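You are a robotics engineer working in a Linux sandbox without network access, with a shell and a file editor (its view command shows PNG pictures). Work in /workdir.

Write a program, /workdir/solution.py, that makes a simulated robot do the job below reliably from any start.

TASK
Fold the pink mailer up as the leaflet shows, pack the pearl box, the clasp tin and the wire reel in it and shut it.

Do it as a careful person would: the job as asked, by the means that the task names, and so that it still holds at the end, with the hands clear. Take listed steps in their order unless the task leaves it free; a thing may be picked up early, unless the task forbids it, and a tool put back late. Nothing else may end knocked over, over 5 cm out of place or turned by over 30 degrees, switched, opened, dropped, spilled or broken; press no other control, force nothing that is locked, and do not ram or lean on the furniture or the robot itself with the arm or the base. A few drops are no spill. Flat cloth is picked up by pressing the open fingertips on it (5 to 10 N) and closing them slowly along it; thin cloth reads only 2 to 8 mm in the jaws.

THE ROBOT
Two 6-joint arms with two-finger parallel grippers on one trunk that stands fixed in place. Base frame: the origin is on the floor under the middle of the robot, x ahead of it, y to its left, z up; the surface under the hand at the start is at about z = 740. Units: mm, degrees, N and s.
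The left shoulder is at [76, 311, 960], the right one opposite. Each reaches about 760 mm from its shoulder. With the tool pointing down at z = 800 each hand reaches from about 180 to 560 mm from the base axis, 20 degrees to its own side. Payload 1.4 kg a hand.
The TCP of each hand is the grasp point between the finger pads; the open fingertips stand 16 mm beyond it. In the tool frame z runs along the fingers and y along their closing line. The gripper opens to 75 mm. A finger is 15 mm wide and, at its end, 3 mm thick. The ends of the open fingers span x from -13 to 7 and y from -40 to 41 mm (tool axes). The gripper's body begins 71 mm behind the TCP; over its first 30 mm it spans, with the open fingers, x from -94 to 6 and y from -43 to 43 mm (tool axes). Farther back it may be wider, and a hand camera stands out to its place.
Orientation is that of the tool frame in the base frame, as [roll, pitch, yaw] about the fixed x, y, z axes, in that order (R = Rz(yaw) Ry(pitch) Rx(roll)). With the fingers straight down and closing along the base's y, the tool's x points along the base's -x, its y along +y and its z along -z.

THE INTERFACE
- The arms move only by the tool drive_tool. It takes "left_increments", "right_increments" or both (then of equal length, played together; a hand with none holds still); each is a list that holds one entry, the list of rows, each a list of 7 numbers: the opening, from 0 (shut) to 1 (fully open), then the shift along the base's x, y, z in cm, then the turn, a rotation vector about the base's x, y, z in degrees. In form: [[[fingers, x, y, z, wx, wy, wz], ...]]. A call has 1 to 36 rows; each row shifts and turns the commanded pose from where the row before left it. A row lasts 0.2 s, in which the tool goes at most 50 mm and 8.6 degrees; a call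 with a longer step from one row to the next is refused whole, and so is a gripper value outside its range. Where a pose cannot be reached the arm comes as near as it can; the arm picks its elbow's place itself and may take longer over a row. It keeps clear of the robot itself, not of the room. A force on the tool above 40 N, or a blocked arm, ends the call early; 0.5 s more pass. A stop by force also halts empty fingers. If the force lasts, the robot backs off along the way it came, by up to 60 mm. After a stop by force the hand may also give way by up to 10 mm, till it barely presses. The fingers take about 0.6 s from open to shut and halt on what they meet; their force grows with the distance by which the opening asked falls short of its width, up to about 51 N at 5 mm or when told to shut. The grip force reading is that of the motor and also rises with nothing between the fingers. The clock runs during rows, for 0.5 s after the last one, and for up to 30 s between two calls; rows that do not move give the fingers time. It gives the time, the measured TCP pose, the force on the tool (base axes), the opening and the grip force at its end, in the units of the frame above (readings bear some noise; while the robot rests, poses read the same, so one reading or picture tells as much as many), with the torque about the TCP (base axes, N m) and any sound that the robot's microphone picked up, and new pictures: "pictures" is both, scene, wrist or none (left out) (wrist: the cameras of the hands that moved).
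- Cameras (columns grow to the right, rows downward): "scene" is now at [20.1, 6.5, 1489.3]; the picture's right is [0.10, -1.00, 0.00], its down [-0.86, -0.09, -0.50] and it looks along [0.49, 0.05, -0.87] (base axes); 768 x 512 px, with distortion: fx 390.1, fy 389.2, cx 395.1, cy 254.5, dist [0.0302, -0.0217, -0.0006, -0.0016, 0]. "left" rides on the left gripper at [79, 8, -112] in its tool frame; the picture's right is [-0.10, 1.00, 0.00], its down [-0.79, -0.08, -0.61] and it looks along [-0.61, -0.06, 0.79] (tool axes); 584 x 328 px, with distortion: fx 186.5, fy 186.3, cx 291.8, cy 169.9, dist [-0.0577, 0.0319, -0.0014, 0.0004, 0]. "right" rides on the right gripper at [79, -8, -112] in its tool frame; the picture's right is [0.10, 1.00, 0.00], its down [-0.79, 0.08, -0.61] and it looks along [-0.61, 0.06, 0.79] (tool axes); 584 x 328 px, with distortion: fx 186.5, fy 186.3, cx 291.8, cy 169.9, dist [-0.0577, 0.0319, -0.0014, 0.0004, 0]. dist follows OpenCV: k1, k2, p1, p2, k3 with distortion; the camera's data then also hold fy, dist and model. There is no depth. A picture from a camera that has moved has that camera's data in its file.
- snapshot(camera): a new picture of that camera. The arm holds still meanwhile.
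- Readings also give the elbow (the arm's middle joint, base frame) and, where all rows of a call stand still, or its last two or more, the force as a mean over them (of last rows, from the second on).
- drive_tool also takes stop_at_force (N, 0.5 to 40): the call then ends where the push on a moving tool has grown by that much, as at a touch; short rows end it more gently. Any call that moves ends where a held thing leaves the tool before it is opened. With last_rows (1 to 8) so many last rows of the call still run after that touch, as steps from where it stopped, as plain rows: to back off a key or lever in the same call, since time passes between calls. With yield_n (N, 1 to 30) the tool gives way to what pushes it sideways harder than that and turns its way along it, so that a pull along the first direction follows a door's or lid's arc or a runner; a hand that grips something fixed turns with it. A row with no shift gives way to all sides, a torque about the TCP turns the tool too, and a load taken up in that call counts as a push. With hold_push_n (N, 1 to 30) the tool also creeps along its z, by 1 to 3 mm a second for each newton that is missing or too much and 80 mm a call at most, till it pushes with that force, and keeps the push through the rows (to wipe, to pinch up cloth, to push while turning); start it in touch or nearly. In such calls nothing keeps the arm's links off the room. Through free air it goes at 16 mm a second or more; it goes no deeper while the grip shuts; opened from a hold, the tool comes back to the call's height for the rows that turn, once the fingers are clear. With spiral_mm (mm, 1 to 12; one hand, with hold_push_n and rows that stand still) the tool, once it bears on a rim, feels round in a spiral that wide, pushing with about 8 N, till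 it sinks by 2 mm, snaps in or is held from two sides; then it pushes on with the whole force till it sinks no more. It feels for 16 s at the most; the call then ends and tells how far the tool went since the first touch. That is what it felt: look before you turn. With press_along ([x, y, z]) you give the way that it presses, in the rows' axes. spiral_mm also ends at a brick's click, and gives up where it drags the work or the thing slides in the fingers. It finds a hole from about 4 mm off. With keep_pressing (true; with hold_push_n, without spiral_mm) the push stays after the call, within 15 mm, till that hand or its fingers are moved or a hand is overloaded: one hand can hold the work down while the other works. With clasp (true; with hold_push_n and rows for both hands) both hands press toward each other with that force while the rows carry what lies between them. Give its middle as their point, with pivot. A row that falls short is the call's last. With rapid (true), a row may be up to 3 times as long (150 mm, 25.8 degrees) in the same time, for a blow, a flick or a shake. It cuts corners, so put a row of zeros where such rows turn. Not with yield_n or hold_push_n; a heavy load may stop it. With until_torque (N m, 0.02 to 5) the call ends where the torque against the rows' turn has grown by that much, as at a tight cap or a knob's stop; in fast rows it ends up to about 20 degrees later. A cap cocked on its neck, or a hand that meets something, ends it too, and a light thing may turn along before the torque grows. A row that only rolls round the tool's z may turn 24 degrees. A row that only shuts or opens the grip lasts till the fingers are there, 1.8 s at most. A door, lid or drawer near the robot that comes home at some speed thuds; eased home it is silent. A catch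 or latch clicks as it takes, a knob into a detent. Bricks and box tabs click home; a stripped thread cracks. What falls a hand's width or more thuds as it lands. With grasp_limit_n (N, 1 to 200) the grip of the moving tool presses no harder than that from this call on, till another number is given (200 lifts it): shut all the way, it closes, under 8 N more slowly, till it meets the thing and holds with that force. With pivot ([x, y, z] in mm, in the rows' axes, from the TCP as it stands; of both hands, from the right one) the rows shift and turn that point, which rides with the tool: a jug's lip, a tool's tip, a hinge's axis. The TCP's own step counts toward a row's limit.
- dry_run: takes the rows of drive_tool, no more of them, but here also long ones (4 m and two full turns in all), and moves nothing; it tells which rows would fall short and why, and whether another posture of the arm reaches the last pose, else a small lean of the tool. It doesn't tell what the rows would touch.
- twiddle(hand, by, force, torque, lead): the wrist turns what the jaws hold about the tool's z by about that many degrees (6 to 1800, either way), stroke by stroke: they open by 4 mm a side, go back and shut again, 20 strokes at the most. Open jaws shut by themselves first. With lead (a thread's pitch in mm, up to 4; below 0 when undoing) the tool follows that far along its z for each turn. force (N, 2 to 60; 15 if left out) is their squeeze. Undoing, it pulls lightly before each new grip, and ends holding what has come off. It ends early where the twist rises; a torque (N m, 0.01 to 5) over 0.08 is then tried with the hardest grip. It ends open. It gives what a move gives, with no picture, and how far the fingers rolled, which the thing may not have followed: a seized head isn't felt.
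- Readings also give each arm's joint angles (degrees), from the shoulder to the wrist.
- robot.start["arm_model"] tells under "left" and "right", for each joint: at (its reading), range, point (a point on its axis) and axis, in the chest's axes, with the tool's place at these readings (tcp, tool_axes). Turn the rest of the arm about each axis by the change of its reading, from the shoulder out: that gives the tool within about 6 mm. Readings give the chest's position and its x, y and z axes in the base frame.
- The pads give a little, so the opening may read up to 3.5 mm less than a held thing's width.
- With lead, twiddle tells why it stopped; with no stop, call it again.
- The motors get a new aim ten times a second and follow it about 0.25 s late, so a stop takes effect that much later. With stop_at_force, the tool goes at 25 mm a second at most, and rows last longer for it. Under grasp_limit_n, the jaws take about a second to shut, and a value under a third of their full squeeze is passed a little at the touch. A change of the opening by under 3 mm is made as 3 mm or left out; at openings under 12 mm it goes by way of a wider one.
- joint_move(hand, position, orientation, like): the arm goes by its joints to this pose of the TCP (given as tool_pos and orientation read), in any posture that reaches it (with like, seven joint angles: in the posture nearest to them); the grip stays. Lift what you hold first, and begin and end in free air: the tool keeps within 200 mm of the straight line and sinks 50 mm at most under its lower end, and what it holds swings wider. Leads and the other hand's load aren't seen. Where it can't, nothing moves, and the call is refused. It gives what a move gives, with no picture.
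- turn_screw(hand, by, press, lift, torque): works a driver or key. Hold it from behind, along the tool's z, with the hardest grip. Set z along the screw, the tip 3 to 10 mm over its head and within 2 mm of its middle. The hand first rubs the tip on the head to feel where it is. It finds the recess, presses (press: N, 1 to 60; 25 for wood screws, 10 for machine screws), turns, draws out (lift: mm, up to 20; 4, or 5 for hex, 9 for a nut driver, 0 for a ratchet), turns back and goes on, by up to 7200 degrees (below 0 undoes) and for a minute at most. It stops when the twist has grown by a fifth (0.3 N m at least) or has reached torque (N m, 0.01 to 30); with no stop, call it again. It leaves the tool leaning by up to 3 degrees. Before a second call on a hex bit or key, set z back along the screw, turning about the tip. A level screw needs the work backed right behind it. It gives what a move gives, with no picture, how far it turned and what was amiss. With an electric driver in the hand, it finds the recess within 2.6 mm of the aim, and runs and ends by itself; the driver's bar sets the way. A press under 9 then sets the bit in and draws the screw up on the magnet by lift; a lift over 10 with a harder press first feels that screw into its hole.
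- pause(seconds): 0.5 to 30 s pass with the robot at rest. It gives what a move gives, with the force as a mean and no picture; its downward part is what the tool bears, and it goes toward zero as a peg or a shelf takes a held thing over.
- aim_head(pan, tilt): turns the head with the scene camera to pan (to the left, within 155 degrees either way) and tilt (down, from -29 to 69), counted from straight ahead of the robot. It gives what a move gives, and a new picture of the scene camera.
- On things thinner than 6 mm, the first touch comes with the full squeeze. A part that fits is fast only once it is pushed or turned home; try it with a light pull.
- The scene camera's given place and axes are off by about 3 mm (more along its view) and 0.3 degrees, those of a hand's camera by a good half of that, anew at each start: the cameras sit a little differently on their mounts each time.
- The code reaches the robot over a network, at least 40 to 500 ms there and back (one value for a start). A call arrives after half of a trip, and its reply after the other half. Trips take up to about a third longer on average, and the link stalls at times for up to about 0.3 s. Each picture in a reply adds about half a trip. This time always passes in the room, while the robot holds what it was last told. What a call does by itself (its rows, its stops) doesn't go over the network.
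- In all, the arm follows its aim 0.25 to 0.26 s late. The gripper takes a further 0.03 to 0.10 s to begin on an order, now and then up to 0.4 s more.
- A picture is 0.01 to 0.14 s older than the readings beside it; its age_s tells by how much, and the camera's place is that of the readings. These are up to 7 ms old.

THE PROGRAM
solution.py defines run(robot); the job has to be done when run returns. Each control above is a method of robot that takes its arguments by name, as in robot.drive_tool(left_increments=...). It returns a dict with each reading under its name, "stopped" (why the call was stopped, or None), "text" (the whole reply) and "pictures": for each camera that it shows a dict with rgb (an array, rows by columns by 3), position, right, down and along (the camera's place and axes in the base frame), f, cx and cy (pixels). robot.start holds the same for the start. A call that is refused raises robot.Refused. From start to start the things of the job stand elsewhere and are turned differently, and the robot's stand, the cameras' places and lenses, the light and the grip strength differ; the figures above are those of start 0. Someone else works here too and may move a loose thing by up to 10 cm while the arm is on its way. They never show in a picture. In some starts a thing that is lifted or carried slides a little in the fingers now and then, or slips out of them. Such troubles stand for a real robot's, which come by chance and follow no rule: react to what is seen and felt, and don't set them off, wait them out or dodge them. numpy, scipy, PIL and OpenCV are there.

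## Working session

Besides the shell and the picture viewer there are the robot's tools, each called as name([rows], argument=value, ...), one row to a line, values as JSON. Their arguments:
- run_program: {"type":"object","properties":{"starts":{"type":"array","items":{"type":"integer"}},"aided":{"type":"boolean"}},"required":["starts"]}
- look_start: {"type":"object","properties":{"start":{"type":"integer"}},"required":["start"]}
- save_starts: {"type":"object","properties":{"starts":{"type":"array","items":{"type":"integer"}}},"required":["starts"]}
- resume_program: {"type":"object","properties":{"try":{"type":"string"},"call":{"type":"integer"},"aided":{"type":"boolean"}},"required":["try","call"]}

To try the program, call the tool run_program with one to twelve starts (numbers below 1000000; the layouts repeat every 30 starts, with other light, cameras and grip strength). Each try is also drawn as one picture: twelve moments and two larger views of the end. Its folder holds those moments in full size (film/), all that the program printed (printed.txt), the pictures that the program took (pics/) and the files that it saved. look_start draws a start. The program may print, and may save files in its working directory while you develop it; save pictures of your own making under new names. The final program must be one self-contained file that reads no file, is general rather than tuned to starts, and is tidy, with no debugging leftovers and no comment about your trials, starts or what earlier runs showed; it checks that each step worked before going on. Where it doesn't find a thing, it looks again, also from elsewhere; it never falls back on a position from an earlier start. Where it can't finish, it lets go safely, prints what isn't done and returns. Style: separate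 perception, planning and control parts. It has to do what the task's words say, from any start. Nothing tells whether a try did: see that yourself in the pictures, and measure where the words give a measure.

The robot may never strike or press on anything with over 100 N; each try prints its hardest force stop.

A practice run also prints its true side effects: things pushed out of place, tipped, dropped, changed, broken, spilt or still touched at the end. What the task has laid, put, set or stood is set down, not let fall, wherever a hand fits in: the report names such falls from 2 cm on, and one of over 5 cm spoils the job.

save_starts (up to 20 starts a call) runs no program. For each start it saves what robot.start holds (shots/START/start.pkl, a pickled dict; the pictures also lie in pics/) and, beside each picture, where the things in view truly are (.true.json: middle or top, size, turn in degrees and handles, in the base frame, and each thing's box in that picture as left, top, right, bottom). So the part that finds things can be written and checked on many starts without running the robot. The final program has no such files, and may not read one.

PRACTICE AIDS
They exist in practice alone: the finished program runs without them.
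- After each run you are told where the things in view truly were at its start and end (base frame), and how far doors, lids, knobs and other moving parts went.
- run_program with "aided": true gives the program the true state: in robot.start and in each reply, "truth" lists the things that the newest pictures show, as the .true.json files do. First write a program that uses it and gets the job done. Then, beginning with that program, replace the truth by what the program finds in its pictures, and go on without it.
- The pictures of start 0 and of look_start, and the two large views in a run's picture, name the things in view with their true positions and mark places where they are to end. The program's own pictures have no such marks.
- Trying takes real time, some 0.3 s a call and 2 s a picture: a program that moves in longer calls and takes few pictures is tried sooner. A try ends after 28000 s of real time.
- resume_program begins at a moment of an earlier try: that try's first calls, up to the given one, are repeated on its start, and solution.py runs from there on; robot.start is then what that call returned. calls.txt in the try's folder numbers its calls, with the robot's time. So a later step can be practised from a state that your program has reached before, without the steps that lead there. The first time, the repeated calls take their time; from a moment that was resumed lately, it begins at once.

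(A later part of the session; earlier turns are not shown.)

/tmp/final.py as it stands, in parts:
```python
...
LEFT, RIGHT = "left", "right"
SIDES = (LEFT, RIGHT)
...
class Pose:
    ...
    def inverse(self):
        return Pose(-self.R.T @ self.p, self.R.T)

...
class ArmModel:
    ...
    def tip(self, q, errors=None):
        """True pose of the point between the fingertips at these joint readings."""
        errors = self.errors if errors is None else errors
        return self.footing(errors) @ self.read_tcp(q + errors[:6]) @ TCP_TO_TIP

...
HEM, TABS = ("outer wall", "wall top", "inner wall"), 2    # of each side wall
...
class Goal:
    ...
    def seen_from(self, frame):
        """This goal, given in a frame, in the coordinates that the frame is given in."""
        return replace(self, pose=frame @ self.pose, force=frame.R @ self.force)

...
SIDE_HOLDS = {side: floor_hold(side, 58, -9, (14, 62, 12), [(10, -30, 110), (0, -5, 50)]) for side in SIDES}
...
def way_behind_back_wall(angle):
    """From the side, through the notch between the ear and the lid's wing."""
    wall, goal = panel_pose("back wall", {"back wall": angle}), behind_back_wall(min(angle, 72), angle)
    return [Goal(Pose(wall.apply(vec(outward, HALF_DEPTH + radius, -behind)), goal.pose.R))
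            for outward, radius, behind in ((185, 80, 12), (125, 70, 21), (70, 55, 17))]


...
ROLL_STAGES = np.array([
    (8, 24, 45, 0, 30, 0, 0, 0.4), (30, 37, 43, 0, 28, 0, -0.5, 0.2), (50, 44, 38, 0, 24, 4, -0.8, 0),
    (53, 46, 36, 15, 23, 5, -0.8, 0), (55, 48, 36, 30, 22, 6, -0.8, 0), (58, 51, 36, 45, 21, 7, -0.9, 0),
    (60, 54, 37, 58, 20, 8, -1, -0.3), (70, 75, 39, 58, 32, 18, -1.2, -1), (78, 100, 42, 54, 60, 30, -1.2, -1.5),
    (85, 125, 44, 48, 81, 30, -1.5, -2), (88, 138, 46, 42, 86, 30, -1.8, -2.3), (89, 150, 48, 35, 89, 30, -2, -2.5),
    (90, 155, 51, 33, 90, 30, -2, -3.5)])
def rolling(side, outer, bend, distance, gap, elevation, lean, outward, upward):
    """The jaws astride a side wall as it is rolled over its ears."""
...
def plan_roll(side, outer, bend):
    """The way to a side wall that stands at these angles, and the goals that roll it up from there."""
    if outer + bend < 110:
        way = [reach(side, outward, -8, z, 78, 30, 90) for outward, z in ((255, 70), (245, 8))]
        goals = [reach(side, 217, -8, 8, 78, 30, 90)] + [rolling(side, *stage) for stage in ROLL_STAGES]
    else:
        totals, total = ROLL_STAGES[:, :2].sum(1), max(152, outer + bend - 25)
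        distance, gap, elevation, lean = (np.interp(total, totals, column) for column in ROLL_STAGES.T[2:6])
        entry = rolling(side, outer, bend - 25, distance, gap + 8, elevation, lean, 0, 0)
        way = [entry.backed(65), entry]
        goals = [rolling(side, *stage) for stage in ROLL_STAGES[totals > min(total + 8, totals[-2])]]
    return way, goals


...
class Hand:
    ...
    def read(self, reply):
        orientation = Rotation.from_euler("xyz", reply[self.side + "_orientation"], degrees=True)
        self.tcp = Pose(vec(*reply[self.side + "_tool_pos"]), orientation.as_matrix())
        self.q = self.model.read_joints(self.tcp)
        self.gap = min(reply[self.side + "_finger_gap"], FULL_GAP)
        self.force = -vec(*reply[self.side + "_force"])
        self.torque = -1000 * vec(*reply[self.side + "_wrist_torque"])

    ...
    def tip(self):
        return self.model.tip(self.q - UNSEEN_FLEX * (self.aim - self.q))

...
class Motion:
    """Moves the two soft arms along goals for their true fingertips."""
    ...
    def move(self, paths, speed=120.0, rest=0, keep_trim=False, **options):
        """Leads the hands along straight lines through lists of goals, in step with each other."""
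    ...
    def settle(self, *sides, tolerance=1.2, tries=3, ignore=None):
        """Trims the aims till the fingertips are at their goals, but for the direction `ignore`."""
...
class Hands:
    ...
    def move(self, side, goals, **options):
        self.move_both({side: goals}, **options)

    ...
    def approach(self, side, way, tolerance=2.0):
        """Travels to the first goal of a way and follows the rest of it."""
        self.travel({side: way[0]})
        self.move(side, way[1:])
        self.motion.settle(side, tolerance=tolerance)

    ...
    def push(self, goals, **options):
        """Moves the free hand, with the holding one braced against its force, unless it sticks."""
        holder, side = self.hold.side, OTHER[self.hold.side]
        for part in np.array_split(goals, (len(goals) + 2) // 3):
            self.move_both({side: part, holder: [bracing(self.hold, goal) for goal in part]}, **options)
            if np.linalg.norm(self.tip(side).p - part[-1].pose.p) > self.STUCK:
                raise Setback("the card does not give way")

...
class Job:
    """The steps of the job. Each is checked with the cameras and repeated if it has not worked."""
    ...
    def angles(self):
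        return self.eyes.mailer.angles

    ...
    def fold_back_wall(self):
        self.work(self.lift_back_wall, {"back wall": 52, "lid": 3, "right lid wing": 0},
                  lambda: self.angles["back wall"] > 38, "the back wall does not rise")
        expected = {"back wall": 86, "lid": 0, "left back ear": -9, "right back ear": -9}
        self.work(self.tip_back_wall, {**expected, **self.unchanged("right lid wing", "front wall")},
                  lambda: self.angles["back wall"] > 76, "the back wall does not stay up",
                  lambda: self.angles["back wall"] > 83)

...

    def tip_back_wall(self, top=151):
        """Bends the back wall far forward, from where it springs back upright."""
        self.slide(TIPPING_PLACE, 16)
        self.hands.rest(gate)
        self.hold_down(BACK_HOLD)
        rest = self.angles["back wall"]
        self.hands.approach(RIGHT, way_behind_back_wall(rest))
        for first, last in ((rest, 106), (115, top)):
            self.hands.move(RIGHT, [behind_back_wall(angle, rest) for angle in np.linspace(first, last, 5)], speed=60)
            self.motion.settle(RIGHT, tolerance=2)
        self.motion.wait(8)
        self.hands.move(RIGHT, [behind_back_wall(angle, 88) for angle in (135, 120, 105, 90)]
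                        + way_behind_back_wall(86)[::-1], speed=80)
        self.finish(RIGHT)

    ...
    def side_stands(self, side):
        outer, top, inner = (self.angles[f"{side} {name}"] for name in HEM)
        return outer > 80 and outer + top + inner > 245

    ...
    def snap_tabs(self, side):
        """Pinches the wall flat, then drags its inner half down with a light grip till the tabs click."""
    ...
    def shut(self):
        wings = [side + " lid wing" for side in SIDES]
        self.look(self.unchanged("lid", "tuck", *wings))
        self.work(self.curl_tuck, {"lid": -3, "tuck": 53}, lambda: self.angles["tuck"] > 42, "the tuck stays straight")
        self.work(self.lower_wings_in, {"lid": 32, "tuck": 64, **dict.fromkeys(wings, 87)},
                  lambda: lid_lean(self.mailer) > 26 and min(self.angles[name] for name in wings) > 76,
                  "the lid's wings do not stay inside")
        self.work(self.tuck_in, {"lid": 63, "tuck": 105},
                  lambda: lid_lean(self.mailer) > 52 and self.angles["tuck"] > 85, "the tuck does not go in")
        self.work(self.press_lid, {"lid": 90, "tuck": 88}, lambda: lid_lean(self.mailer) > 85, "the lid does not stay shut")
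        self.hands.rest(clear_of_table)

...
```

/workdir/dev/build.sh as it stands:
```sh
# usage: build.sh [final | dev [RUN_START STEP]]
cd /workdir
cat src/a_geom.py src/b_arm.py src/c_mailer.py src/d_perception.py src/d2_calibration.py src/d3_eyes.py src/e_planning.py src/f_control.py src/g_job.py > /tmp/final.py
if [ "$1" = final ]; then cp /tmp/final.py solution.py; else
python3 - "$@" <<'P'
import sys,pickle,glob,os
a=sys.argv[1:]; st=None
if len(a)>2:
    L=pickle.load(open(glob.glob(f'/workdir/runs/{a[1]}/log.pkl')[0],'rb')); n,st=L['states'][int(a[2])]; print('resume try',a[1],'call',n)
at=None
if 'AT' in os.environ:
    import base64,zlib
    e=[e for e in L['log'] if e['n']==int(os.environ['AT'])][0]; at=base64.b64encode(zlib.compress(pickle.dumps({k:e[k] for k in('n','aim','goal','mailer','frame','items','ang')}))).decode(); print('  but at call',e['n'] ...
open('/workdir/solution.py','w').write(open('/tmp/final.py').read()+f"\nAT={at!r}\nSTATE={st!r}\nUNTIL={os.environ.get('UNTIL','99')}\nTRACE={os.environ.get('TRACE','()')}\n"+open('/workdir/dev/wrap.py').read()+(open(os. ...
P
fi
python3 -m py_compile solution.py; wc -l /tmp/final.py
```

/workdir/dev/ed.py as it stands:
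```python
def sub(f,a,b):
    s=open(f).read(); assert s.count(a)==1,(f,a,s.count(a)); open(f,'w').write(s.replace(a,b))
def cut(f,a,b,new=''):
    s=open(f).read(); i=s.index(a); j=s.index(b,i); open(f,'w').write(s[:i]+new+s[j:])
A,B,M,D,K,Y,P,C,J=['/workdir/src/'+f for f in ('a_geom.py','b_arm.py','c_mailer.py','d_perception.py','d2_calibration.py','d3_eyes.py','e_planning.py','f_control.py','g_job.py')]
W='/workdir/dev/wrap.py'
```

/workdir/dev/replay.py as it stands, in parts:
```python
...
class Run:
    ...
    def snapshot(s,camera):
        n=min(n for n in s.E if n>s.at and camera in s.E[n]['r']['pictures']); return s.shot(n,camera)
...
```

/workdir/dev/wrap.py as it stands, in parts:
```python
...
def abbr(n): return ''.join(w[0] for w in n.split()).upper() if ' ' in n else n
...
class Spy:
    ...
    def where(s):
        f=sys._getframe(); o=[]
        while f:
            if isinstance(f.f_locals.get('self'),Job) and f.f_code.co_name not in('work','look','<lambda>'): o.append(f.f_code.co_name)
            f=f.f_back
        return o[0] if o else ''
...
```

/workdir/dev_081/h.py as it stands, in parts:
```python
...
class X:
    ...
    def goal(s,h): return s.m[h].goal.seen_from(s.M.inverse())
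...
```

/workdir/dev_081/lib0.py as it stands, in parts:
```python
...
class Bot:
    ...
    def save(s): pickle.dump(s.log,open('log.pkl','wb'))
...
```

```bash
cd /workdir && cat src/d_perception.py src/d2_calibration.py
```

```text
# ======================================================================================
# Perception
# ======================================================================================

class Picture:
    """An undistorted picture as maps of colour, with its camera and the pixels that are clear."""

    def __init__(self, shot):
        self.lens = np.array([[shot["f"], 0, shot["cx"]], [0, shot["fy"], shot["cy"]], [0, 0, 1]])
        axes = Rotation.from_matrix(np.column_stack([shot["right"], shot["down"], shot["along"]]))
        self.camera = Pose(vec(*shot["position"]), axes.as_matrix())
        rgb = np.asarray(shot["rgb"], np.float32)
        size = [-(-n // 16) * 16 for n in rgb.shape[1::-1]]
        maps = cv2.initUndistortRectifyMap(self.lens, vec(*shot["dist"]), None, self.lens, size, cv2.CV_32FC1)
        inside = cv2.remap(np.ones(rgb.shape[:2], np.uint8), *maps, cv2.INTER_NEAREST)
        self.clear = cv2.erode(inside, np.ones((5, 5), np.uint8))
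        rgb = cv2.GaussianBlur(cv2.remap(rgb, *maps, cv2.INTER_LINEAR), (0, 0), 0.6)
        red, green, blue = np.log(rgb + 8).transpose(2, 0, 1)
        self.light, self.warmth = (red + green + blue) / 3, red - blue
        magenta = red + blue - 2 * green
        card = cv2.erode((abs(magenta - 0.4) < 0.17).astype(np.uint8), np.ones((5, 5), np.uint8)) > 0
        level = np.median(magenta[card]) if card.sum() > 300 else 0.38
        self.pink = np.clip((magenta - level + 0.26) / 0.2, 0, 1) * (self.warmth > -0.3)

    def project(self, points, camera=None):
        """Pixels of points; those behind the camera land far outside the picture."""
        local = (camera or self.camera).inverse().apply(points)
        return local[..., :2] / np.maximum(local[..., 2:], 4) * self.lens.diagonal()[:2] + self.lens[:2, 2]

    def at_height(self, pixel, z):
        ray = self.camera.R @ np.linalg.solve(self.lens, vec(*pixel, 1))
        return self.camera.p + ray * (z - self.camera.p[2]) / ray[2]

    def sample(self, values, points):
        return map_coordinates(values, np.moveaxis(self.project(points), -1, 0)[::-1], order=1)

    def hide(self, bodies):
        """Marks the pixels that convex bodies may cover."""
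        for points in bodies:
            if self.camera.inverse().apply(points)[:, 2].max() > 15:
                cv2.fillConvexPoly(self.clear, cv2.convexHull(self.project(points).astype(np.int32)), 0)


class View:
    """A window of a picture in which a drawing of a model is compared with a map of what is seen."""

    def __init__(self, picture, seen, around, margin, coarseness=1):
        pixels, limit = picture.project(around), np.array(seen.shape[::-1])
        self.low = np.clip((pixels.min(0) - margin) // 16 * 16, 0, limit - 16).astype(int)
        high = np.clip((pixels.max(0) + margin) // 16 * 16 + 16, self.low + 16, limit).astype(int)
        window = np.s_[self.low[1]:high[1], self.low[0]:high[0]]
        self.picture, self.coarseness, self.levels = picture, coarseness, {}
        self.seen, self.clear = seen[window].astype(np.float32), picture.clear[window].astype(np.float32)

    def misfit(self, layers, grain):
        """Drawing less picture, at `grain` pixels a cell. A layer is polygons and their value."""
        grain *= self.coarseness
        size = (self.seen.shape[1] // grain, self.seen.shape[0] // grain)
        if grain not in self.levels:
            self.levels[grain] = [cv2.resize(a, size, interpolation=cv2.INTER_AREA)
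                                  for a in (self.seen * self.clear, self.clear)]
        seen, clear = self.levels[grain]
        canvas = np.zeros((size[1] * 4, size[0] * 4), np.uint8)
        for polygons, value in layers:
            corners = ((polygons - self.low + 0.5) * 4 / grain - 0.5) * 16
            cv2.fillPoly(canvas, corners.round().astype(np.int32), 255 * value, cv2.LINE_8, 4)
        drawn = cv2.resize(canvas, size, interpolation=cv2.INTER_AREA) * np.float32(1 / 255)
        return cv2.GaussianBlur(drawn * clear - seen, (0, 0), 1.0).ravel()


def fit(misfit, spread, step, grains):
    """Robust Gauss-Newton from coarse to fine: the best offsets and what the pictures tell of them.

    `step` is the change of each offset that moves the drawing by about a pixel.
    """
    offsets, prior = np.zeros(len(spread)), np.diag(1 / vec(*spread) ** 2)
    for grain in grains:
        steps = 0.7 * grain * vec(*step)
        for _ in range(7):
            error = misfit(offsets, grain)
            slopes = np.array([misfit(offsets + d, grain) - misfit(offsets - d, grain)
                               for d in np.diag(steps)]) / (2 * steps[:, None])
            weighted = slopes * (3 / (1 + (error / 0.35) ** 2))
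            information = weighted @ slopes.T
            change = np.linalg.solve(information + prior, -weighted @ error - prior @ offsets)
            offsets = offsets + np.clip(1.2 * change, -3 * steps, 3 * steps)
            if (abs(change) < 0.15 * steps).all():
                break
    return offsets, information


class MailerDrawing:
    """Draws the mailer as a camera sees it: pink faces, and cut edges that are not pink."""

    ORIGIN = vec(-240, -130)

    def __init__(self):
        self.chart = np.full((430, 480), -1, np.int32)
        for index, panel in enumerate(PANELS.values()):
            cv2.fillPoly(self.chart, [(panel.outline[:, :2] - self.ORIGIN).round().astype(np.int32)], index)
        self.outlines, owners, cuts = [], [], []
        for index, (name, panel) in enumerate(PANELS.items()):
            corners = panel.outline
            points = np.vstack([np.linspace(a, b, int(np.linalg.norm(b - a) / 14) + 1, endpoint=False)
                                for a, b in zip(corners, np.roll(corners, -1, 0))])
            self.outlines.append(np.array([points + EZ * CARD / 2, points - EZ * CARD / 2]))
            joined = [p for n, p in PANELS.items() if p.parent and name in (n, p.parent)]
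            for a, b in zip(points, np.roll(points, -1, 0)):
                if not any(abs((vec(a, b) - p.crease) @ p.outward).max() < 0.1 for p in joined):
                    owners.append(index)
                    cuts.append([a + EZ * CARD / 2, b + EZ * CARD / 2, b - EZ * CARD / 2, a - EZ * CARD / 2])
        self.owners, self.cuts = np.array(owners), np.array(cuts)

    def layers(self, mailer, picture, camera=None):
        poses = [mailer.frame @ pose for pose in mailer.placements().values()]
        camera = camera or picture.camera
        faces = [(face[None], 1) for pose, outline in zip(poses, self.outlines)
                 for face in picture.project(pose.apply(outline), camera)]
        origins, axes = np.array([pose.p for pose in poses]), np.array([pose.R for pose in poses])
        cuts = self.cuts @ axes[self.owners].transpose(0, 2, 1) + origins[self.owners, None]
        outward = np.cross(cuts[:, 1] - cuts[:, 0], cuts[:, 0] - cuts[:, 3])
        outward /= np.linalg.norm(outward, axis=1, keepdims=True)
        middles = cuts.mean(1) + outward
        facing = ((camera.p - middles) * outward).sum(1) > 0
        cuts, middles = cuts[facing], middles[facing]
        starts, eye = (middles - origins[:, None]) @ axes, (camera.p - origins[:, None]) @ axes
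        share = starts[..., 2] / (starts[..., 2] - eye[..., 2] + 1e-9)
        hits = starts[..., :2] + share[..., None] * (eye - starts)[..., :2] - self.ORIGIN
        hits = np.clip(hits, 0, (479, 429)).round().astype(int)
        struck = self.chart[hits[..., 1], hits[..., 0]] == np.arange(len(poses))[:, None]
        hidden = (struck & (share > 0) & (share < 1)).any(0)
        return faces + [(picture.project(cuts[~hidden], camera), 0)]


DRAWING = MailerDrawing()


def mailer_view(picture, mailer, margin=40, coarseness=1):
    return View(picture, picture.pink, mailer.corners(), margin, coarseness)


def mailer_misfit(views, mailer, grain):
    return np.concatenate([view.misfit(DRAWING.layers(mailer, view.picture), grain) for view in views])


def mailer_cost(views, mailer, grain=2):
    return np.log1p((mailer_misfit(views, mailer, grain) / 0.35) ** 2).sum()


def fit_mailer(views, mailer, creases=(), grains=(4, 2, 1)):
    """The mailer moved on the table, and folded at the given creases, to match the pictures."""
    def changed(x):
        moved = Mailer(mailer.frame.turned(EZ * x[2], mailer.frame.p).shifted(vec(x[0], x[1], 0)), mailer.angles)
        return moved.folded({name: mailer.angles[name] + by for name, by in zip(creases, x[3:])})

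    levers = [max(PANELS[name].length, {"back wall": 150, "lid": 130}.get(name, 50)) for name in creases]
    offsets, _ = fit(lambda x, grain: mailer_misfit(views, changed(x), grain),
                     [40, 40, 15] + [10] * len(creases), [2, 2, 0.8] + [150 / r for r in levers], grains)
    return changed(offsets)


def search_mailer(picture, mailer, yaws):
    """Looks for the mailer, folded as given, all over the picture and at all these headings."""
    card = cv2.morphologyEx((picture.pink > 0.5) * picture.clear, cv2.MORPH_OPEN, np.ones((3, 3), np.uint8))
    count, _, stats, middles = cv2.connectedComponentsWithStats(card)
    if count < 2 or stats[1:, cv2.CC_STAT_AREA].max() < 1500:
        return None
    corners = mailer.placed(Pose(np.zeros(3))).corners()
    middle = (corners.min(0) + corners.max(0)) / 2
    spot = picture.at_height(middles[1 + stats[1:, cv2.CC_STAT_AREA].argmax()], TABLE_Z + middle[2])
    views = [View(picture, picture.pink, spot[None], 180)]
    guesses = [mailer.placed(on_table(*(spot - turn(EZ * yaw) @ middle)[:2], yaw)) for yaw in yaws]
    guesses = [fit_mailer(views, guess, grains=(8, 4)) for guess in guesses]
    return fit_mailer(views, min(guesses, key=lambda guess: mailer_cost(views, guess)), grains=(2, 1))


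def mismatch(view, mailer):
    """Share of the mailer's area in the picture that the model fails to explain."""
    wrong = abs(view.misfit(DRAWING.layers(mailer, view.picture), 2)) > 0.6
    return 4 * wrong.sum() / max((view.seen * view.clear).sum(), 500)


def locate_mailer(picture, guesses, creases=()):
    """The guess that fits the picture best, sought farther afield if none fits well where it is."""
    views = [View(picture, picture.pink, np.vstack([guess.corners() for guess in guesses]), 100)]
    best = min((fit_mailer(views, guess, creases, (4, 2)) for guess in guesses), key=lambda m: mailer_cost(views, m))
    if mismatch(views[0], best) > 0.25:
        elsewhere = search_mailer(picture, best, yaw_of(guesses[0].frame) + np.arange(-60, 61, 30))
        if elsewhere and mailer_cost(views, elsewhere) < 0.8 * mailer_cost(views, best):
            return elsewhere
    return best


def measure_creases(views, mailer, likely):
    """The mailer with creases at the angles that the pictures show, given likely angles for each."""
    def cost(name, angle):
        doubt = min(30, ((abs(angle - vec(*likely[name])).min()) / 12) ** 2)
        return mailer_cost(views, mailer.folded({name: angle})) + doubt

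    for name in list(likely) * (2 if len(likely) > 1 else 1):
        angles = np.r_[mailer.angles[name], (-44 if "ear" in name else -16):125:7]
        mailer = mailer.folded({name: min(angles, key=lambda angle: cost(name, angle))})
    return fit_mailer(views, mailer, list(likely), (2, 1))


def has_moved(picture, mailer):
    views = [mailer_view(picture, mailer)]
    seen = fit_mailer(views, mailer, grains=(8, 4, 2))
    return (apart(seen.frame, mailer.frame) > 8
            and mailer_cost(views, seen) < 0.8 * mailer_cost(views, mailer) - 30)


@dataclass
class Table:
    """The free depth of the table: from its front edge to the foot of the leaflet."""
    edge: float
    leaflet: float

    def holds(self, point, margin=0.0):
        return self.edge + margin < point[0] < self.leaflet - margin and abs(point[1]) < 600 - margin


def table_grid(xs, ys):
    return np.stack(np.meshgrid(xs, ys, [TABLE_Z], indexing="ij"), -1)[:, :, 0]


def wood_colour(picture):
    """Warmth and lightness of the table top."""
    grid = table_grid(np.arange(360, 680, 8.0), np.arange(-560, 560, 8.0))
    warmth, light, pink, clear = (picture.sample(values, grid) for values in
                                  (picture.warmth, picture.light, picture.pink, picture.clear))
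    bare = (clear > 0) & (pink < 0.2) & (warmth > 0.25)
    return (np.median(warmth[bare]), np.median(light[bare])) if bare.sum() > 30 else (0.65, 4.3)


def find_table(picture):
    wood, _ = wood_colour(picture)
    xs, ys = np.arange(180, 960, 2.0), np.arange(-540, 541, 4.0)
    warmth, pink, clear = (picture.sample(values, table_grid(xs, ys))
                           for values in (picture.warmth, picture.pink, picture.clear))
    known = (clear > 0) & (pink < 0.2)
    bare = ((warmth > wood - 0.14) & known).sum(1)
    edge = xs[np.argmin(np.cumsum((bare - 0.6 * known.sum(1))[xs < 450]))]
    paper = ((warmth < wood - 0.3) & known).sum(1) * 4
    behind = (paper > 250) & (xs > edge + 380)
    return Table(edge, xs[behind.argmax()] if behind.any() else xs[-1])


def find_items(picture, items, table):
    """Poses of those items that the picture shows whole, told apart by colour and size."""
    wood, wood_light = wood_colour(picture)
    foreign = np.clip((wood - 0.2 - picture.warmth) / 0.28, 0, 1) * (1 - picture.pink)
    foreign = cv2.GaussianBlur(foreign, (0, 0), 0.7)
    solid = cv2.morphologyEx((foreign > 0.5) * picture.clear, cv2.MORPH_OPEN, np.ones((5, 5), np.uint8))
    count, labels, stats, middles = cv2.connectedComponentsWithStats(solid)
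    best = {}
    for label in range(1, count):
        spot = picture.at_height(middles[label], TABLE_Z + ITEM_HEIGHT / 2)
        if not table.holds(spot, 5) or picture.camera.inverse().apply(spot)[2] < 0:
            continue
        blob = labels == label
        blue = np.percentile(picture.warmth[blob], 30) < wood - 1.1
        dark = np.percentile(picture.light[blob], 30) < wood_light - 0.1
        name = "clasp tin" if blue else "wire reel" if dark else "pearl box"
        for item in (i for i in items if i.name == name):
            pose, error = fit_item(picture, foreign, item, spot, stats[label, cv2.CC_STAT_AREA])
            if error < best.get(name, (None, 0.3))[1]:
                best[name] = pose, error
    return {name: pose for name, (pose, _) in best.items()}


def fit_item(picture, foreign, item, spot, area):
    """Lays the item's outline over a blob: its pose, and the share of its area that does not match."""
    def outline(x):
        pose = on_table(spot[0] + x[0], spot[1] + x[1], x[2])
        return cv2.convexHull(picture.project(item.corners(pose)).astype(np.float32))[:, 0]

    def misfit(x, grain):
        return view.misfit([(outline(x)[None], 1)], grain)

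    expected = cv2.contourArea(outline(np.zeros(3)))
    if not 0.55 < area / expected < 1.7:
        return None, np.inf
    view = View(picture, foreign, item.corners(on_table(*spot[:2], 0)), 0.3 * np.sqrt(expected))
    yaw = 0 if item.round else min(range(0, 180, 15), key=lambda a: (misfit(vec(0, 0, a), 1) ** 2).sum())
    scale = np.linalg.norm(spot - picture.camera.p) / picture.lens[0, 0]
    offsets, _ = fit(lambda x, grain: misfit(x + EZ * yaw, grain), (15, 15, 15), (scale, scale, 2 * scale), (2, 1))
    best = offsets + EZ * yaw
    near = np.zeros(view.seen.shape, np.uint8)
    cv2.fillConvexPoly(near, (1.25 * outline(best) - 0.25 * outline(best).mean(0) - view.low).astype(np.int32), 1)
    wrong = (abs(misfit(best, 1)) > 0.5) | (view.clear.ravel() == 0)
    return on_table(spot[0] + best[0], spot[1] + best[1], best[2]), (wrong * near.ravel()).sum() / expected


@dataclass
class Sighting:
    """A camera's pose against the flat blank, as one picture shows it."""
    side: str        # None for the scene camera
    q: np.ndarray
    mount: Pose
    picture: Picture
    placing: int     # which of the blank's places it shows
    pose: Pose = None
    weight: np.ndarray = None


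def nudged(pose, offsets):
    return pose @ Pose(offsets[:3], turn(offsets[3:]))


class Calibration:
    """Finds the errors of both arms and of the scene camera from pictures of the flat blank."""

    SCENE_SPREAD = vec(3, 3, 5, 0.3, 0.3, 0.3)
    SCATTER = vec(0.9, 0.9, 0.9, 0.3, 0.3, 0.3)    # of a hand camera about its arm's model

    def __init__(self, models):
        self.models, self.scene_errors = models, np.zeros(6)
        self.placings, self.sightings = [], []

    def camera(self, sighting, errors=None):
        if sighting.side is None:
            return nudged(sighting.mount, self.scene_errors if errors is None else errors[None])
        return self.models[sighting.side].camera(sighting.q, sighting.mount, errors and errors[sighting.side])

    def measure(self, sighting, spread, grains):
        """Moves the camera till the blank, drawn where it is believed to lie, matches the picture."""
        blank, picture = Mailer(self.placings[sighting.placing]), sighting.picture
        camera = picture.camera = self.camera(sighting)
        view = mailer_view(picture, blank, 16 + 8 * grains[0])
        reach = np.linalg.norm(blank.corners() - camera.p, axis=1).mean() / picture.lens[0, 0]
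        step = vec(0.7 * reach, 0.7 * reach, 1.5 * reach, *vec(45, 45, 110) / picture.lens[0, 0])
        offsets, information = fit(
            lambda x, grain: view.misfit(DRAWING.layers(blank, picture, nudged(camera, x)), grain),
            spread, step, grains)
        picture.camera = nudged(camera, offsets)
        sighting.pose = blank.frame.inverse() @ picture.camera
        doubt = np.linalg.inv(information * (0.5 if sighting.side else 0.2) + np.eye(6) * 1e-4)
        doubt += np.diag(self.SCATTER ** 2) * bool(sighting.side)
        sighting.weight = np.linalg.inv(np.linalg.cholesky(doubt)) * (mismatch(view, blank) < 0.2)

    def adjust(self):
        """Solves for the errors and the blank's places that explain all sightings together."""
        def unpack(x):
            errors = {LEFT: x[:16], RIGHT: x[16:32], None: x[32:38]}
            return errors, [on_table(*place) for place in x[38:].reshape(-1, 3)]

        def residuals(x):
            errors, placings = unpack(x)
            misses = []
            for s in self.sightings:
                miss = (placings[s.placing] @ s.pose).inverse() @ self.camera(s, errors)
                misses.append(s.weight @ np.r_[miss.p, turn_vector(miss.R)])
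            misses = np.array(misses)
            misses /= (1 + (misses ** 2).sum(1, keepdims=True) / 15) ** 0.35
            return np.r_[misses.ravel(), x[:38] / spread]

        spread = np.r_[ArmModel.ERROR_SPREAD, ArmModel.ERROR_SPREAD, self.SCENE_SPREAD]
        start = np.r_[self.models[LEFT].errors, self.models[RIGHT].errors, self.scene_errors,
                      np.ravel([(*frame.p[:2], yaw_of(frame)) for frame in self.placings])]
        result = least_squares(residuals, start, x_scale="jac", ftol=1e-4, max_nfev=12)
        errors, self.placings = unpack(result.x)
        self.scene_errors = errors[None]
        for side in SIDES:
            self.models[side].errors = errors[side]

    def learn(self, sightings):
        """Takes in new sightings, first roughly and then finely."""
        known = bool(self.sightings)
        self.sightings += sightings
        for rough in (not known, False):
            for s in sightings:
                spread = [12] * 3 + [4] * 3 if rough else [4] * 3 + [1.2] * 3
                self.measure(s, spread if s.side else 2 * self.SCENE_SPREAD,
                             (16, 8, 4, 2) if rough and s.side else (4, 2, 1))
            self.adjust()
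```

```bash
cd /workdir && python3 - <<'E'
exec(open('/workdir/dev/ed.py').read())
sub(J,"def tip_back_wall(self, top=151):","def tip_back_wall(self, top=156):")
sub(J,'lambda: self.angles["back wall"] > 83)','lambda: self.angles["back wall"] > 86)')
sub(J,"for name in wings) > 76,","for name in wings) > 68,")
E
cat > dev/x5.py <<'E'
def peek(job,label,side,keys,cams=()):
    r=job.motion.reply; spy=job.robot; spy.snapshot(camera='scene')
    for c in cams: spy.snapshot(camera=c)
    job.motion.reply=r
    H=job.motion[side]; t=job.hands.tip(side).p
    print(spy.n,label,t,'e',H.tip.p-H.goal.pose.p,'F',job.hands.frame.R.T@H.force,f"t{spy.raw['tilt']}",*[f"{abbr(k)}{v:.1f}"+'?'*(k not in spy.fresh) for k,v in sorted(spy.ang.items()) if abbr(k) in keys])
JOB=[]
_init=Job.__init__
def init(self,r): _init(self,r); JOB.append(self)
Job.__init__=init
_wait=Motion.wait
def wait(self,s):
    _wait(self,s)
    w=JOB[0].robot.where()
    if w in ('tip_back_wall','tip_front_wall'): peek(JOB[0],w,RIGHT,['BW','FW','LBE','RBE','LFE','RFE','lid','LOW','ROW'])
Motion.wait=wait
E
EXP=dev/x5.py UNTIL=8 sh dev/build.sh dev 119_start46 4; grep -h "BW" runs/11[3-9]*/verbose.txt | grep -E "LBE.*RBE.*RLW" | cut -c1-120
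```

```text
resume try 119_start46 call 165
2269 /tmp/final.py
207 attempt [420. -28.] -110 d[-2.  1.] 1 t0 BW 86/85 lid -15/-13 LBE -17/-15? RBE -13/-11 RLW -10/-9 FW 24/24
260 attempt [434. -30.] -112 d[-1.  1.] 0 t0 BW 86/84 lid -14/-12 LBE -14/-14? RBE -11/-10 RLW -8/-8 FW 26/26
279 attempt [426. -23.] -108 d[ 7. -3.] -0 t0 BW 93/91 lid -22/-19 LBE -38/-37? RBE -31/-28 RLW -11/-10 FW 17/19
281 attempt [425. -33.] -113 d[-1.  2.] -0 t0 BW 91/89 lid -21/-18 LBE -34/-31? RBE -25/-23 RLW -13/-12 FW 20/21
221 attempt [427. -18.] -106 d[1. 1.] -0 t0 BW 84/84 lid -12/-12 LBE -15/-14? RBE -9/-10 RLW -5/-7 FW 25/25
239 attempt [427. -34.] -111 d[-0.  1.] 1 t0 BW 90/88 lid -19/-16 LBE -31/-29? RBE -22/-21 RLW -14/-12 FW 20/20
278 attempt [427. -23.] -108 d[-3.  4.] 0 t0 BW 86/85 lid -15/-13 LBE -19/-18? RBE -14/-13 RLW -11/-11 FW 25/25
279 attempt [421. -17.] -107 d[1. 0.] 0 t0 BW 85/83 lid -14/-13 LBE -14/-13? RBE -10/-10 RLW -8/-9 FW 27/26
256 attempt [425. -33.] -112 d[1. 2.] 0 t0 BW 92/90 lid -21/-19 LBE -39/-36? RBE -27/-28 RLW -9/-10 FW 23/24
227 attempt [427. -23.] -109 d[-1.  6.] 0 t0 BW 88/87 lid -17/-15 LBE -27/-24? RBE -19/-18 RLW -11/-11 FW 26/26
```

resume_program(try="119_start46", call=165, aided=true)

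```text
start 46: the program ran to its end; ended at 1220 s after 450 calls; force stops 0; side effects: none; picture: runs/123_start46/film.png
truly, at the start (base frame, mm): pink mailer middle [535.0, 64.0, 741.0], turned 75.0 degrees; pearl box middle [430.0, 474.0, 748.0], turned 97.0 degrees; pink mailer inside top [531.0, 65.0, 743.0], turned 75.0 degrees; clasp tin middle [644.0, 459.0, 748.0], turned 14.0 degrees; wire reel middle [543.0, -274.0, 748.0], turned -130.0 degrees; pink mailer left lid wing middle [337.0, 2.0, 741.0], turned to 0.0 degrees (shut 90.0, open 0.0); pink mailer right lid wing middle [394.0, 215.0, 741.0], turned to 0.0 degrees (shut 90.0, open 0.0); pink mailer left back ear middle [420.0, -30.0, 741.0], turned to 0.0 degrees (shut 90.0, open 0.0); pink mailer right back ear middle [482.0, 202.0, 741.0], turned to 0.0 degrees (shut 90.0, open 0.0); pink mailer tuck flap middle [286.0, 130.0, 741.0], turned to -0.0 degrees (shut 90.0, open 0.0); pink mailer lid middle [366.0, 109.0, 741.0], turned to -0.0 degrees (shut 90.0, open 0.0); pink mailer left wall top middle [492.0, -96.0, 741.0], turned to 0.0 degrees (shut 90.0, open 0.0); pink mailer left inner wall middle [483.0, -129.0, 741.0], turned to 0.0 degrees (shut 90.0, open 0.0); pink mailer back wall middle [449.0, 86.0, 741.0], turned to -0.0 degrees (shut 90.0, open 0.0); pink mailer left outer wall middle [501.0, -62.0, 741.0], turned to -0.0 degrees (shut 90.0, open 0.0); pink mailer right wall top middle [577.0, 223.0, 741.0], turned to 0.0 degrees (shut 90.0, open 0.0)
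truly, at the end (base frame, mm): pink mailer middle [441.0, 5.0, 741.0], turned -89.0 degrees; pearl box middle [430.0, 474.0, 748.0], turned 97.0 degrees; pink mailer inside top [445.0, 5.0, 743.0], turned -89.0 degrees; clasp tin middle [550.0, 433.0, 748.0], turned 14.0 degrees; wire reel middle [561.0, -418.0, 748.0], turned -151.0 degrees; pink mailer left lid wing middle [520.0, 116.0, 855.0], turned to -0.9 degrees (shut 90.0, open 0.0); pink mailer left wall top middle [440.0, 100.0, 805.0], turned to 82.0 degrees (shut 90.0, open 0.0); pink mailer right lid wing middle [527.0, -104.0, 853.0], turned to -11.7 degrees (shut 90.0, open 0.0); pink mailer right inner wall middle [444.0, -193.0, 752.0], turned to 18.2 degrees (shut 90.0, open 0.0); pink mailer left outer wall middle [440.0, 103.0, 773.0], turned to 89.6 degrees (shut 90.0, open 0.0); pink mailer left inner wall middle [440.0, 96.0, 774.0], turned to 97.3 degrees (shut 90.0, open 0.0); pink mailer right front ear middle [410.0, -91.0, 772.0], turned to 89.9 degrees (shut 90.0, open 0.0); pink mailer right wall top middle [443.0, -160.0, 742.0], turned to 0.3 degrees (shut 90.0, open 0.0); pink mailer right outer wall middle [443.0, -125.0, 742.0], turned to 0.3 degrees (shut 90.0, open 0.0); pink mailer right back ear middle [475.0, -90.0, 772.0], turned to 90.2 degrees (shut 90.0, open 0.0); pink mailer lid middle [521.0, 6.0, 855.0], turned to -21.8 degrees (shut 90.0, open 0.0)
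truly, parts that move: pink mailer left lid wing turns from 90 (shut) to 0 (open) degrees: 0 at the start, -3.7 to 0.4 on the way, -0.9 at the end; pink mailer right lid wing turns from 90 (shut) to 0 (open) degrees: 0 at the start, -16.1 to 42.4 on the way, -11.7 at the end; pink mailer left back ear turns from 90 (shut) to 0 (open) degrees: 0 at the start, -74 to 158.9 on the way, 89.5 at the end; pink mailer right back ear turns from 90 (shut) to 0 (open) degrees: 0 at the start, -69.4 to 155.4 on the way, 90.2 at the end; pink mailer tuck flap turns from 90 (shut) to 0 (open) degrees: -0 at the start, -1.4 to 0.5 on the way, -1 at the end; pink mailer lid turns from 90 (shut) to 0 (open) degrees: -0 at the start, -43.9 to 5.3 on the way, -21.8 at the end; pink mailer left wall top turns from 90 (shut) to 0 (open) degrees: 0 at the start, -0.4 to 95.7 on the way, 82 at the end; pink mailer left inner wall turns from 90 (shut) to 0 (open) degrees: 0 at the start, -0.3 to 111.3 on the way, 97.3 at the end
271 tip_back_wall [71.  9. 24.] e [ 1. -2. -4.] F [ -4. -10. -19.] t0 BW159.7 FW18.0 LBE-74.0 LFE0.0? LOW0.0 lid-43.9 RBE-69.4 RFE0.2 ROW0.0
352 tip_front_wall [-33. -10.  30.] e [ 4. -0.  2.] F [ -2.   5. -13.] t0 BW82.1 FW147.1 LBE-41.6 LFE-27.9 LOW0.0 lid-21.8 RBE-31.0? RFE-27.9 ROW-0.0
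 ! 515 snap_tabs heard: click, click
FAILED step 7 615 Failure('the left side wall does not lock')
calls 615 t 1219 cpu 39
```

```bash
cd /workdir && cat runs/123_start46/verbose.txt | cut -c1-200; ls runs/123_start46/pics | tail -40 | tr '\n' ' '
```

```text
-- 4 folding the back wall up 165 383.6
175 slide [406. -70.] -119 d[ 1. -0.] -0 t0
185 slide [403. -85.] -128 d[0. 0.] -0 t0
198 attempt [403. -84.] -128 d[1. 1.] 0 t0 RLW 21/20
228 attempt [404. -86.] -129 d[1. 1.] -0 t0 BW 55/55 lid 1/0 RLW 3/3
239 slide [422. -37.] -116 d[ 2. -1.] -1 t0
247 slide [425. -25.] -110 d[ 2. -1.] -0 t0
279 attempt [426. -21.] -108 d[ 1. -0.] 0 t0 BW 93/92 lid -24/-22 LBE -44/-42? RBE -31/-31 RLW -11/-12 FW 25/25
-- 5 folding the front wall up 279 615.4
288 slide [432. -10.] -99 d[ 3. -1.] -0 t0
298 slide [432.  -6.] -96 d[ 2. -1.] 0 t0
305 slide [436.  -5.] -95 d[ 3. -1.] 0 t0
333 attempt [436.  -6.] -94 d[ 1. -0.] 0 t0 FW 39/38 BW 84/82 lid -24/-22
361 attempt [450. -14.] -86 d[ 2. -0.] -0 t0 FW 88/87 LFE -13/-13 RFE -11/-13 BW 84/82 lid -24/-21
-- 6 folding the four ears in 361 766.4
373 take_front_wall [439.   0.] -90 d[2. 0.] -0 t0
377 bring_to [439.  -0.] -90 d[ 2. -0.] -0 t0
417 attempt [439.   0.] -90 d[1. 0.] 0 t0 LBE 96/93 LFE 102/87 BW 85/83 FW 81/81 lid -25/-22
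458 attempt [440.   0.] -90 d[2. 0.] 0 t0 RBE 92/90 RFE 91/90 BW 88/85 FW 77/76 lid -26/-22
-- 7 rolling and locking the left side wall 458 933.5
526 attempt [441.  -0.] -90 d[ 2. -0.] 0 t0 LOW 89/90 LWT 61/81 LIW 92/98 BW 91/88 FW 87/88 lid -27/-22 LLW -3/-1
557 attempt [442.   2.] -90 d[ 2. -0.] 0 t0 LOW 89/90 LWT 69/81 LIW 84/98 BW 92/88 FW 88/88 lid -27/-22 LLW -3/-1
587 attempt [443.   3.] -89 d[ 2. -1.] -0 t0 LOW 89/90 LWT 70/81 LIW 82/98 BW 91/88 FW 88/88 lid -26/-22 LLW -3/-1
615 attempt [443.   5.] -89 d[ 2. -0.] -0 t0 LOW 89/90 LWT 71/82 LIW 78/97 BW 91/88 FW 88/88 lid -26/-22 LLW -3/-1
461_scene.json 461_scene.png 499_scene.json 499_scene.png 500_left.json 500_left.png 501_right.json 501_right.png 503_scene.json 503_scene.png 569_scene.json 569_scene.png 570_left.json 570_left.png 571_right.json 571_right.png 574_scene.json 574_scene.png 600_scene.json 600_scene.png 601_left.json 601_left.png 602_right.json 602_right.png 604_scene.json 604_scene.png 630_scene.json 630_scene.png 631_left.json 631_left.png 632_right.json 632_right.png 634_scene.json 634_scene.png 658_scene.json 658_scene.png 659_left.json 659_left.png 660_right.json 660_right.png 
```

```bash
cd /workdir && cat dev/mont.py; python3 - <<'E'
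from PIL import Image
r='/workdir/runs/123_start46/pics/'
a=Image.open(r+'569_scene.png').crop((250,100,550,330)).resize((600,460)); b=Image.open(r+'570_left.png'); c=Image.open(r+'571_right.png')
m=Image.new('RGB',(1184,656)); m.paste(a,(0,0)); m.paste(b,(600,0)); m.paste(c,(600,328)); m.save('/tmp/m.png')
E
```

```text
import sys,glob,cv2,numpy as np
# usage: mont.py run pattern-list cols scale [gamma]
run=glob.glob(f'/workdir/runs/{sys.argv[1]}_*')[0]
fs=[]
for pat in sys.argv[2].split(','): fs+=sorted(glob.glob(f'{run}/pics/{pat}.png'))
cols=int(sys.argv[3]); sc=float(sys.argv[4]); ims=[]
for f in fs:
    im=cv2.imread(f)
    if 'scene' in f: im=cv2.resize(im[150:355,210:575],(584,328),interpolation=cv2.INTER_CUBIC)
    im=cv2.resize(im,None,fx=sc,fy=sc,interpolation=cv2.INTER_CUBIC if sc>1 else cv2.INTER_AREA)
    im=(255*(im/255.)**0.75).astype(np.uint8)
    cv2.putText(im,f.split('/')[-1][:-4],(3,14),0,0.5,(0,255,0),1); ims.append(im)
while len(ims)%cols: ims.append(ims[0]*0)
cv2.imwrite('/workdir/pics/t.png',np.vstack([np.hstack(ims[i:i+cols]) for i in range(0,len(ims),cols)]))
```

View /tmp/m.png

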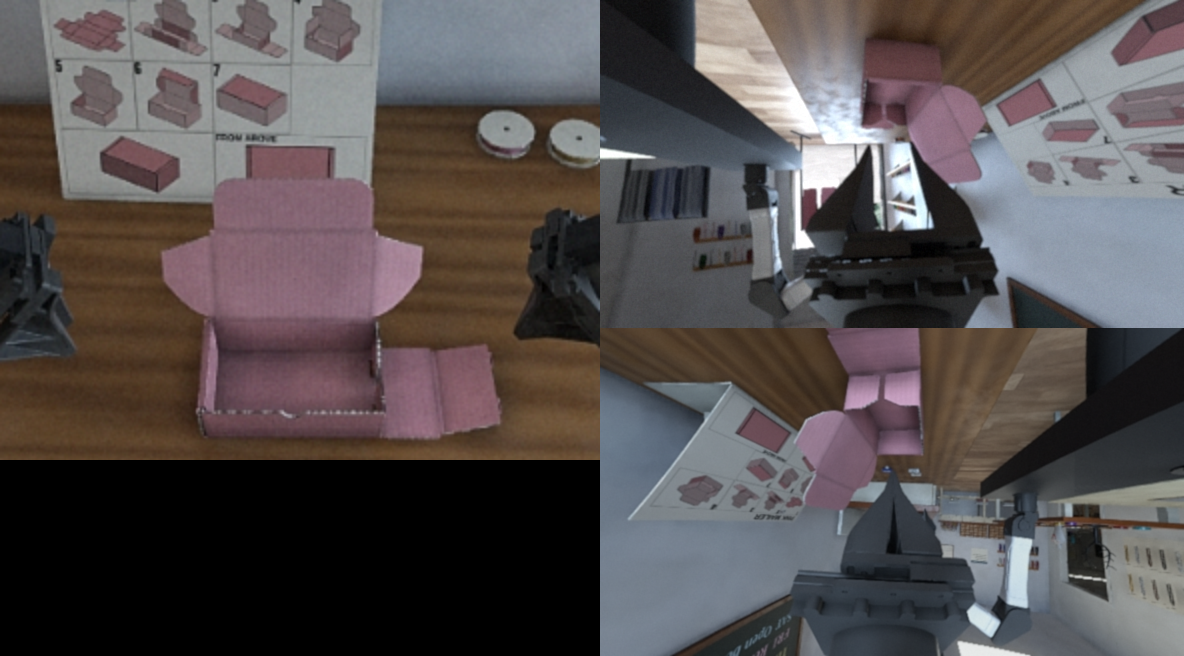

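```bash
cd /workdir && python3 - <<'E'
exec(open('/workdir/dev/ed.py').read())
sub(J,"def tip_back_wall(self, top=156):","def tip_back_wall(self):")
sub(J,'''        rest = self.angles["back wall"]
        self.hands.approach(RIGHT, way_behind_back_wall(rest))
''','''        rest = self.angles["back wall"]
        top = 154 if rest < 70 else 158
        self.hands.approach(RIGHT, way_behind_back_wall(rest))
''')
sub(J,"outer > 80 and outer + top + inner > 245","outer > 80 and outer + top + inner > 215")
E
cat > dev/x6.py <<'E'
def peek(job,label,side,keys=('LOW','LWT','LIW','BW','FW','LBE','LFE'),cams=()):
    r=job.motion.reply; spy=job.robot; spy.snapshot(camera='scene')
    for c in cams: spy.snapshot(camera=c)
    job.motion.reply=r
    H=job.motion[side]; t=job.hands.tip(side)
    print(spy.n,label,t.p,'e',t.p-H.goal.seen_from(job.hands.frame.inverse()).pose.p,'F',job.hands.frame.R.T@H.force,f"g{H.gap:.1f}",*[f"{abbr(k)}{v:.0f}"+'?'*(k not in spy.fresh) for k,v in sorted(spy.ang.items()) if abbr(k) in keys])
def go(self):
    side=LEFT; self.hands.hold=SIDE_HOLDS[RIGHT]
    outer, top, inner = (self.angles[f"{side} {name}"] for name in HEM); print(outer,top,inner)
    way, goals = plan_roll(side, outer, top + inner)
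    self.hands.approach(side, way, 1.2); peek(self,'entry',side)
    self.hands.move(side, goals[:1], speed=40, keep_trim=True); peek(self,'first',side,cams=[RIGHT])
    for g in goals[:4]:
        self.hands.push([g], speed=50); peek(self,'stage',side,cams=SIDES)
E
AT=562 EXP=dev/x6.py sh dev/build.sh dev 119_start46 7
```

```text
resume try 119_start46 call 459
  but at call 562
2270 /tmp/final.py
```

resume_program(try="119_start46", call=562, aided=true)

```text
start 46: the program ran to its end; ended at 1140 s after 23 calls; force stops 0; side effects: mailer is still touched; mailer left side is still touched; mailer left inner is still touched; picture: runs/124_start46/film.png
truly, at the start (base frame, mm): pink mailer middle [535.0, 64.0, 741.0], turned 75.0 degrees; pearl box middle [430.0, 474.0, 748.0], turned 97.0 degrees; pink mailer inside top [531.0, 65.0, 743.0], turned 75.0 degrees; clasp tin middle [644.0, 459.0, 748.0], turned 14.0 degrees; wire reel middle [543.0, -274.0, 748.0], turned -130.0 degrees; pink mailer left lid wing middle [337.0, 2.0, 741.0], turned to 0.0 degrees (shut 90.0, open 0.0); pink mailer right lid wing middle [394.0, 215.0, 741.0], turned to 0.0 degrees (shut 90.0, open 0.0); pink mailer left back ear middle [420.0, -30.0, 741.0], turned to 0.0 degrees (shut 90.0, open 0.0); pink mailer right back ear middle [482.0, 202.0, 741.0], turned to 0.0 degrees (shut 90.0, open 0.0); pink mailer tuck flap middle [286.0, 130.0, 741.0], turned to -0.0 degrees (shut 90.0, open 0.0); pink mailer lid middle [366.0, 109.0, 741.0], turned to -0.0 degrees (shut 90.0, open 0.0); pink mailer left wall top middle [492.0, -96.0, 741.0], turned to 0.0 degrees (shut 90.0, open 0.0); pink mailer left inner wall middle [483.0, -129.0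, 741.0], turned to 0.0 degrees (shut 90.0, open 0.0); pink mailer back wall middle [449.0, 86.0, 741.0], turned to -0.0 degrees (shut 90.0, open 0.0); pink mailer left outer wall middle [501.0, -62.0, 741.0], turned to -0.0 degrees (shut 90.0, open 0.0); pink mailer right wall top middle [577.0, 223.0, 741.0], turned to 0.0 degrees (shut 90.0, open 0.0)
truly, at the end (base frame, mm): pink mailer middle [442.0, -1.0, 741.0], turned -91.0 degrees; pearl box middle [430.0, 474.0, 748.0], turned 97.0 degrees; pink mailer inside top [446.0, -1.0, 743.0], turned -91.0 degrees; clasp tin middle [550.0, 433.0, 748.0], turned 14.0 degrees; wire reel middle [563.0, -417.0, 748.0], turned -154.0 degrees; pink mailer left inner wall middle [443.0, 68.0, 794.0], turned to 109.4 degrees (shut 90.0, open 0.0); pink mailer left wall top middle [444.0, 95.0, 808.0], turned to 13.3 degrees (shut 90.0, open 0.0); pink mailer left outer wall middle [444.0, 96.0, 773.0], turned to 91.3 degrees (shut 90.0, open 0.0); pink mailer right front ear middle [407.0, -96.0, 773.0], turned to 88.4 degrees (shut 90.0, open 0.0); pink mailer left front ear middle [408.0, 86.0, 773.0], turned to 108.7 degrees (shut 90.0, open 0.0); pink mailer right back ear middle [475.0, -97.0, 774.0], turned to 89.6 degrees (shut 90.0, open 0.0); pink mailer right outer wall middle [440.0, -131.0, 741.0], turned to 0.0 degrees (shut 90.0, open 0.0); pink mailer front wall middle [383.0, 0.0, 773.0], turned to 85.6 degrees (shut 90.0, open 0.0); pink mailer back wall middle [502.0, -2.0, 773.0], turned to 84.7 degrees (shut 90.0, open 0.0); pink mailer left lid wing middle [523.0, 108.0, 857.0], turned to 0.2 degrees (shut 90.0, open 0.0); pink mailer right wall top middle [440.0, -166.0, 742.0], turned to 0.5 degrees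 (shut 90.0, open 0.0)
truly, parts that move: pink mailer left lid wing turns from 90 (shut) to 0 (open) degrees: 0 at the start, 0 to 0.2 on the way, 0.2 at the end; pink mailer right lid wing turns from 90 (shut) to 0 (open) degrees: 0 at the start, -8.5 to 0 on the way, -8.5 at the end; pink mailer left back ear turns from 90 (shut) to 0 (open) degrees: 0 at the start, 0 to 116.4 on the way, 113.8 at the end; pink mailer right back ear turns from 90 (shut) to 0 (open) degrees: 0 at the start, 0 to 89.8 on the way, 89.6 at the end; pink mailer tuck flap turns from 90 (shut) to 0 (open) degrees: -0 at the start, -0 to -0 on the way, -0 at the end; pink mailer lid turns from 90 (shut) to 0 (open) degrees: -0 at the start, -12.2 to -0 on the way, -12.2 at the end; pink mailer left wall top turns from 90 (shut) to 0 (open) degrees: 0 at the start, 0 to 62 on the way, 13.3 at the end; pink mailer left inner wall turns from 90 (shut) to 0 (open) degrees: 0 at the start, 0 to 122.3 on the way, 109.4 at the end
51.83186842559039 35.21598638274048 74.76480347350652
568 entry [-127.   -1.   62.] e [1. 1. 1.] F [-0. -1.  2.] g65.1 BW80 FW87 LBE86 LFE86 LIW72 LOW50 LWT34
571 first [-89.  -6.  57.] e [-1. -4. -3.] F [ 1. -1.  1.] g54.3 BW80 FW87 LBE86 LFE87 LIW76 LOW74 LWT35
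575 stage [-89.  -6.  55.] e [-1. -4. -5.] F [-1.  0. -2.] g54.3 BW80 FW87 LBE86 LFE87 LIW77 LOW73 LWT36
579 stage [-75.  -4.  50.] e [8. 2. 6.] F [ 1.  2. -6.] g47.7 BW84 FW86 LBE116 LFE96 LIW88 LOW91 LWT27
 ! 580 go stopped in row 2 (left hand): the held thing left the tool; the commanded pose is now the measured one
584 stage [-74.   0.  52.] e [ 8.  8. 18.] F [  3.   3. -10.] g41.1 BW85 FW86 LBE114? LFE108 LIW94 LOW91 LWT25
 setback 585 go the card does not give way
FAILED step 7 585 Setback('the card does not give way')
calls 585 t 1140 cpu 0
```

```bash
cd /workdir && python3 - <<'E'
exec(open('/workdir/dev/ed.py').read())
sub(P,'''        goals = [rolling(side, *stage) for stage in ROLL_STAGES[totals > min(total + 8, totals[-2])]]
''','''        goals = [rolling(side, *stage[:6], 0, stage[7]) for stage in ROLL_STAGES[totals > min(total + 8, totals[-2])]]
''')
s=open('/workdir/dev/x6.py').read()
s=s.replace("for g in goals[:4]:\n        self.hands.push([g], speed=50); peek(self,'stage',side,cams=SIDES)","""for g in goals:
        self.hands.push([g], speed=50); peek(self,'stage',side)
    self.motion.settle(side); self.motion.wait(3); peek(self,'settled',side)
    self.snap_tabs(side); peek(self,'snapped',side)""")
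open('/workdir/dev/x6.py','w').write(s)
E
AT=562 EXP=dev/x6.py sh dev/build.sh dev 119_start46 7
```

```text
resume try 119_start46 call 459
  but at call 562
2270 /tmp/final.py
```

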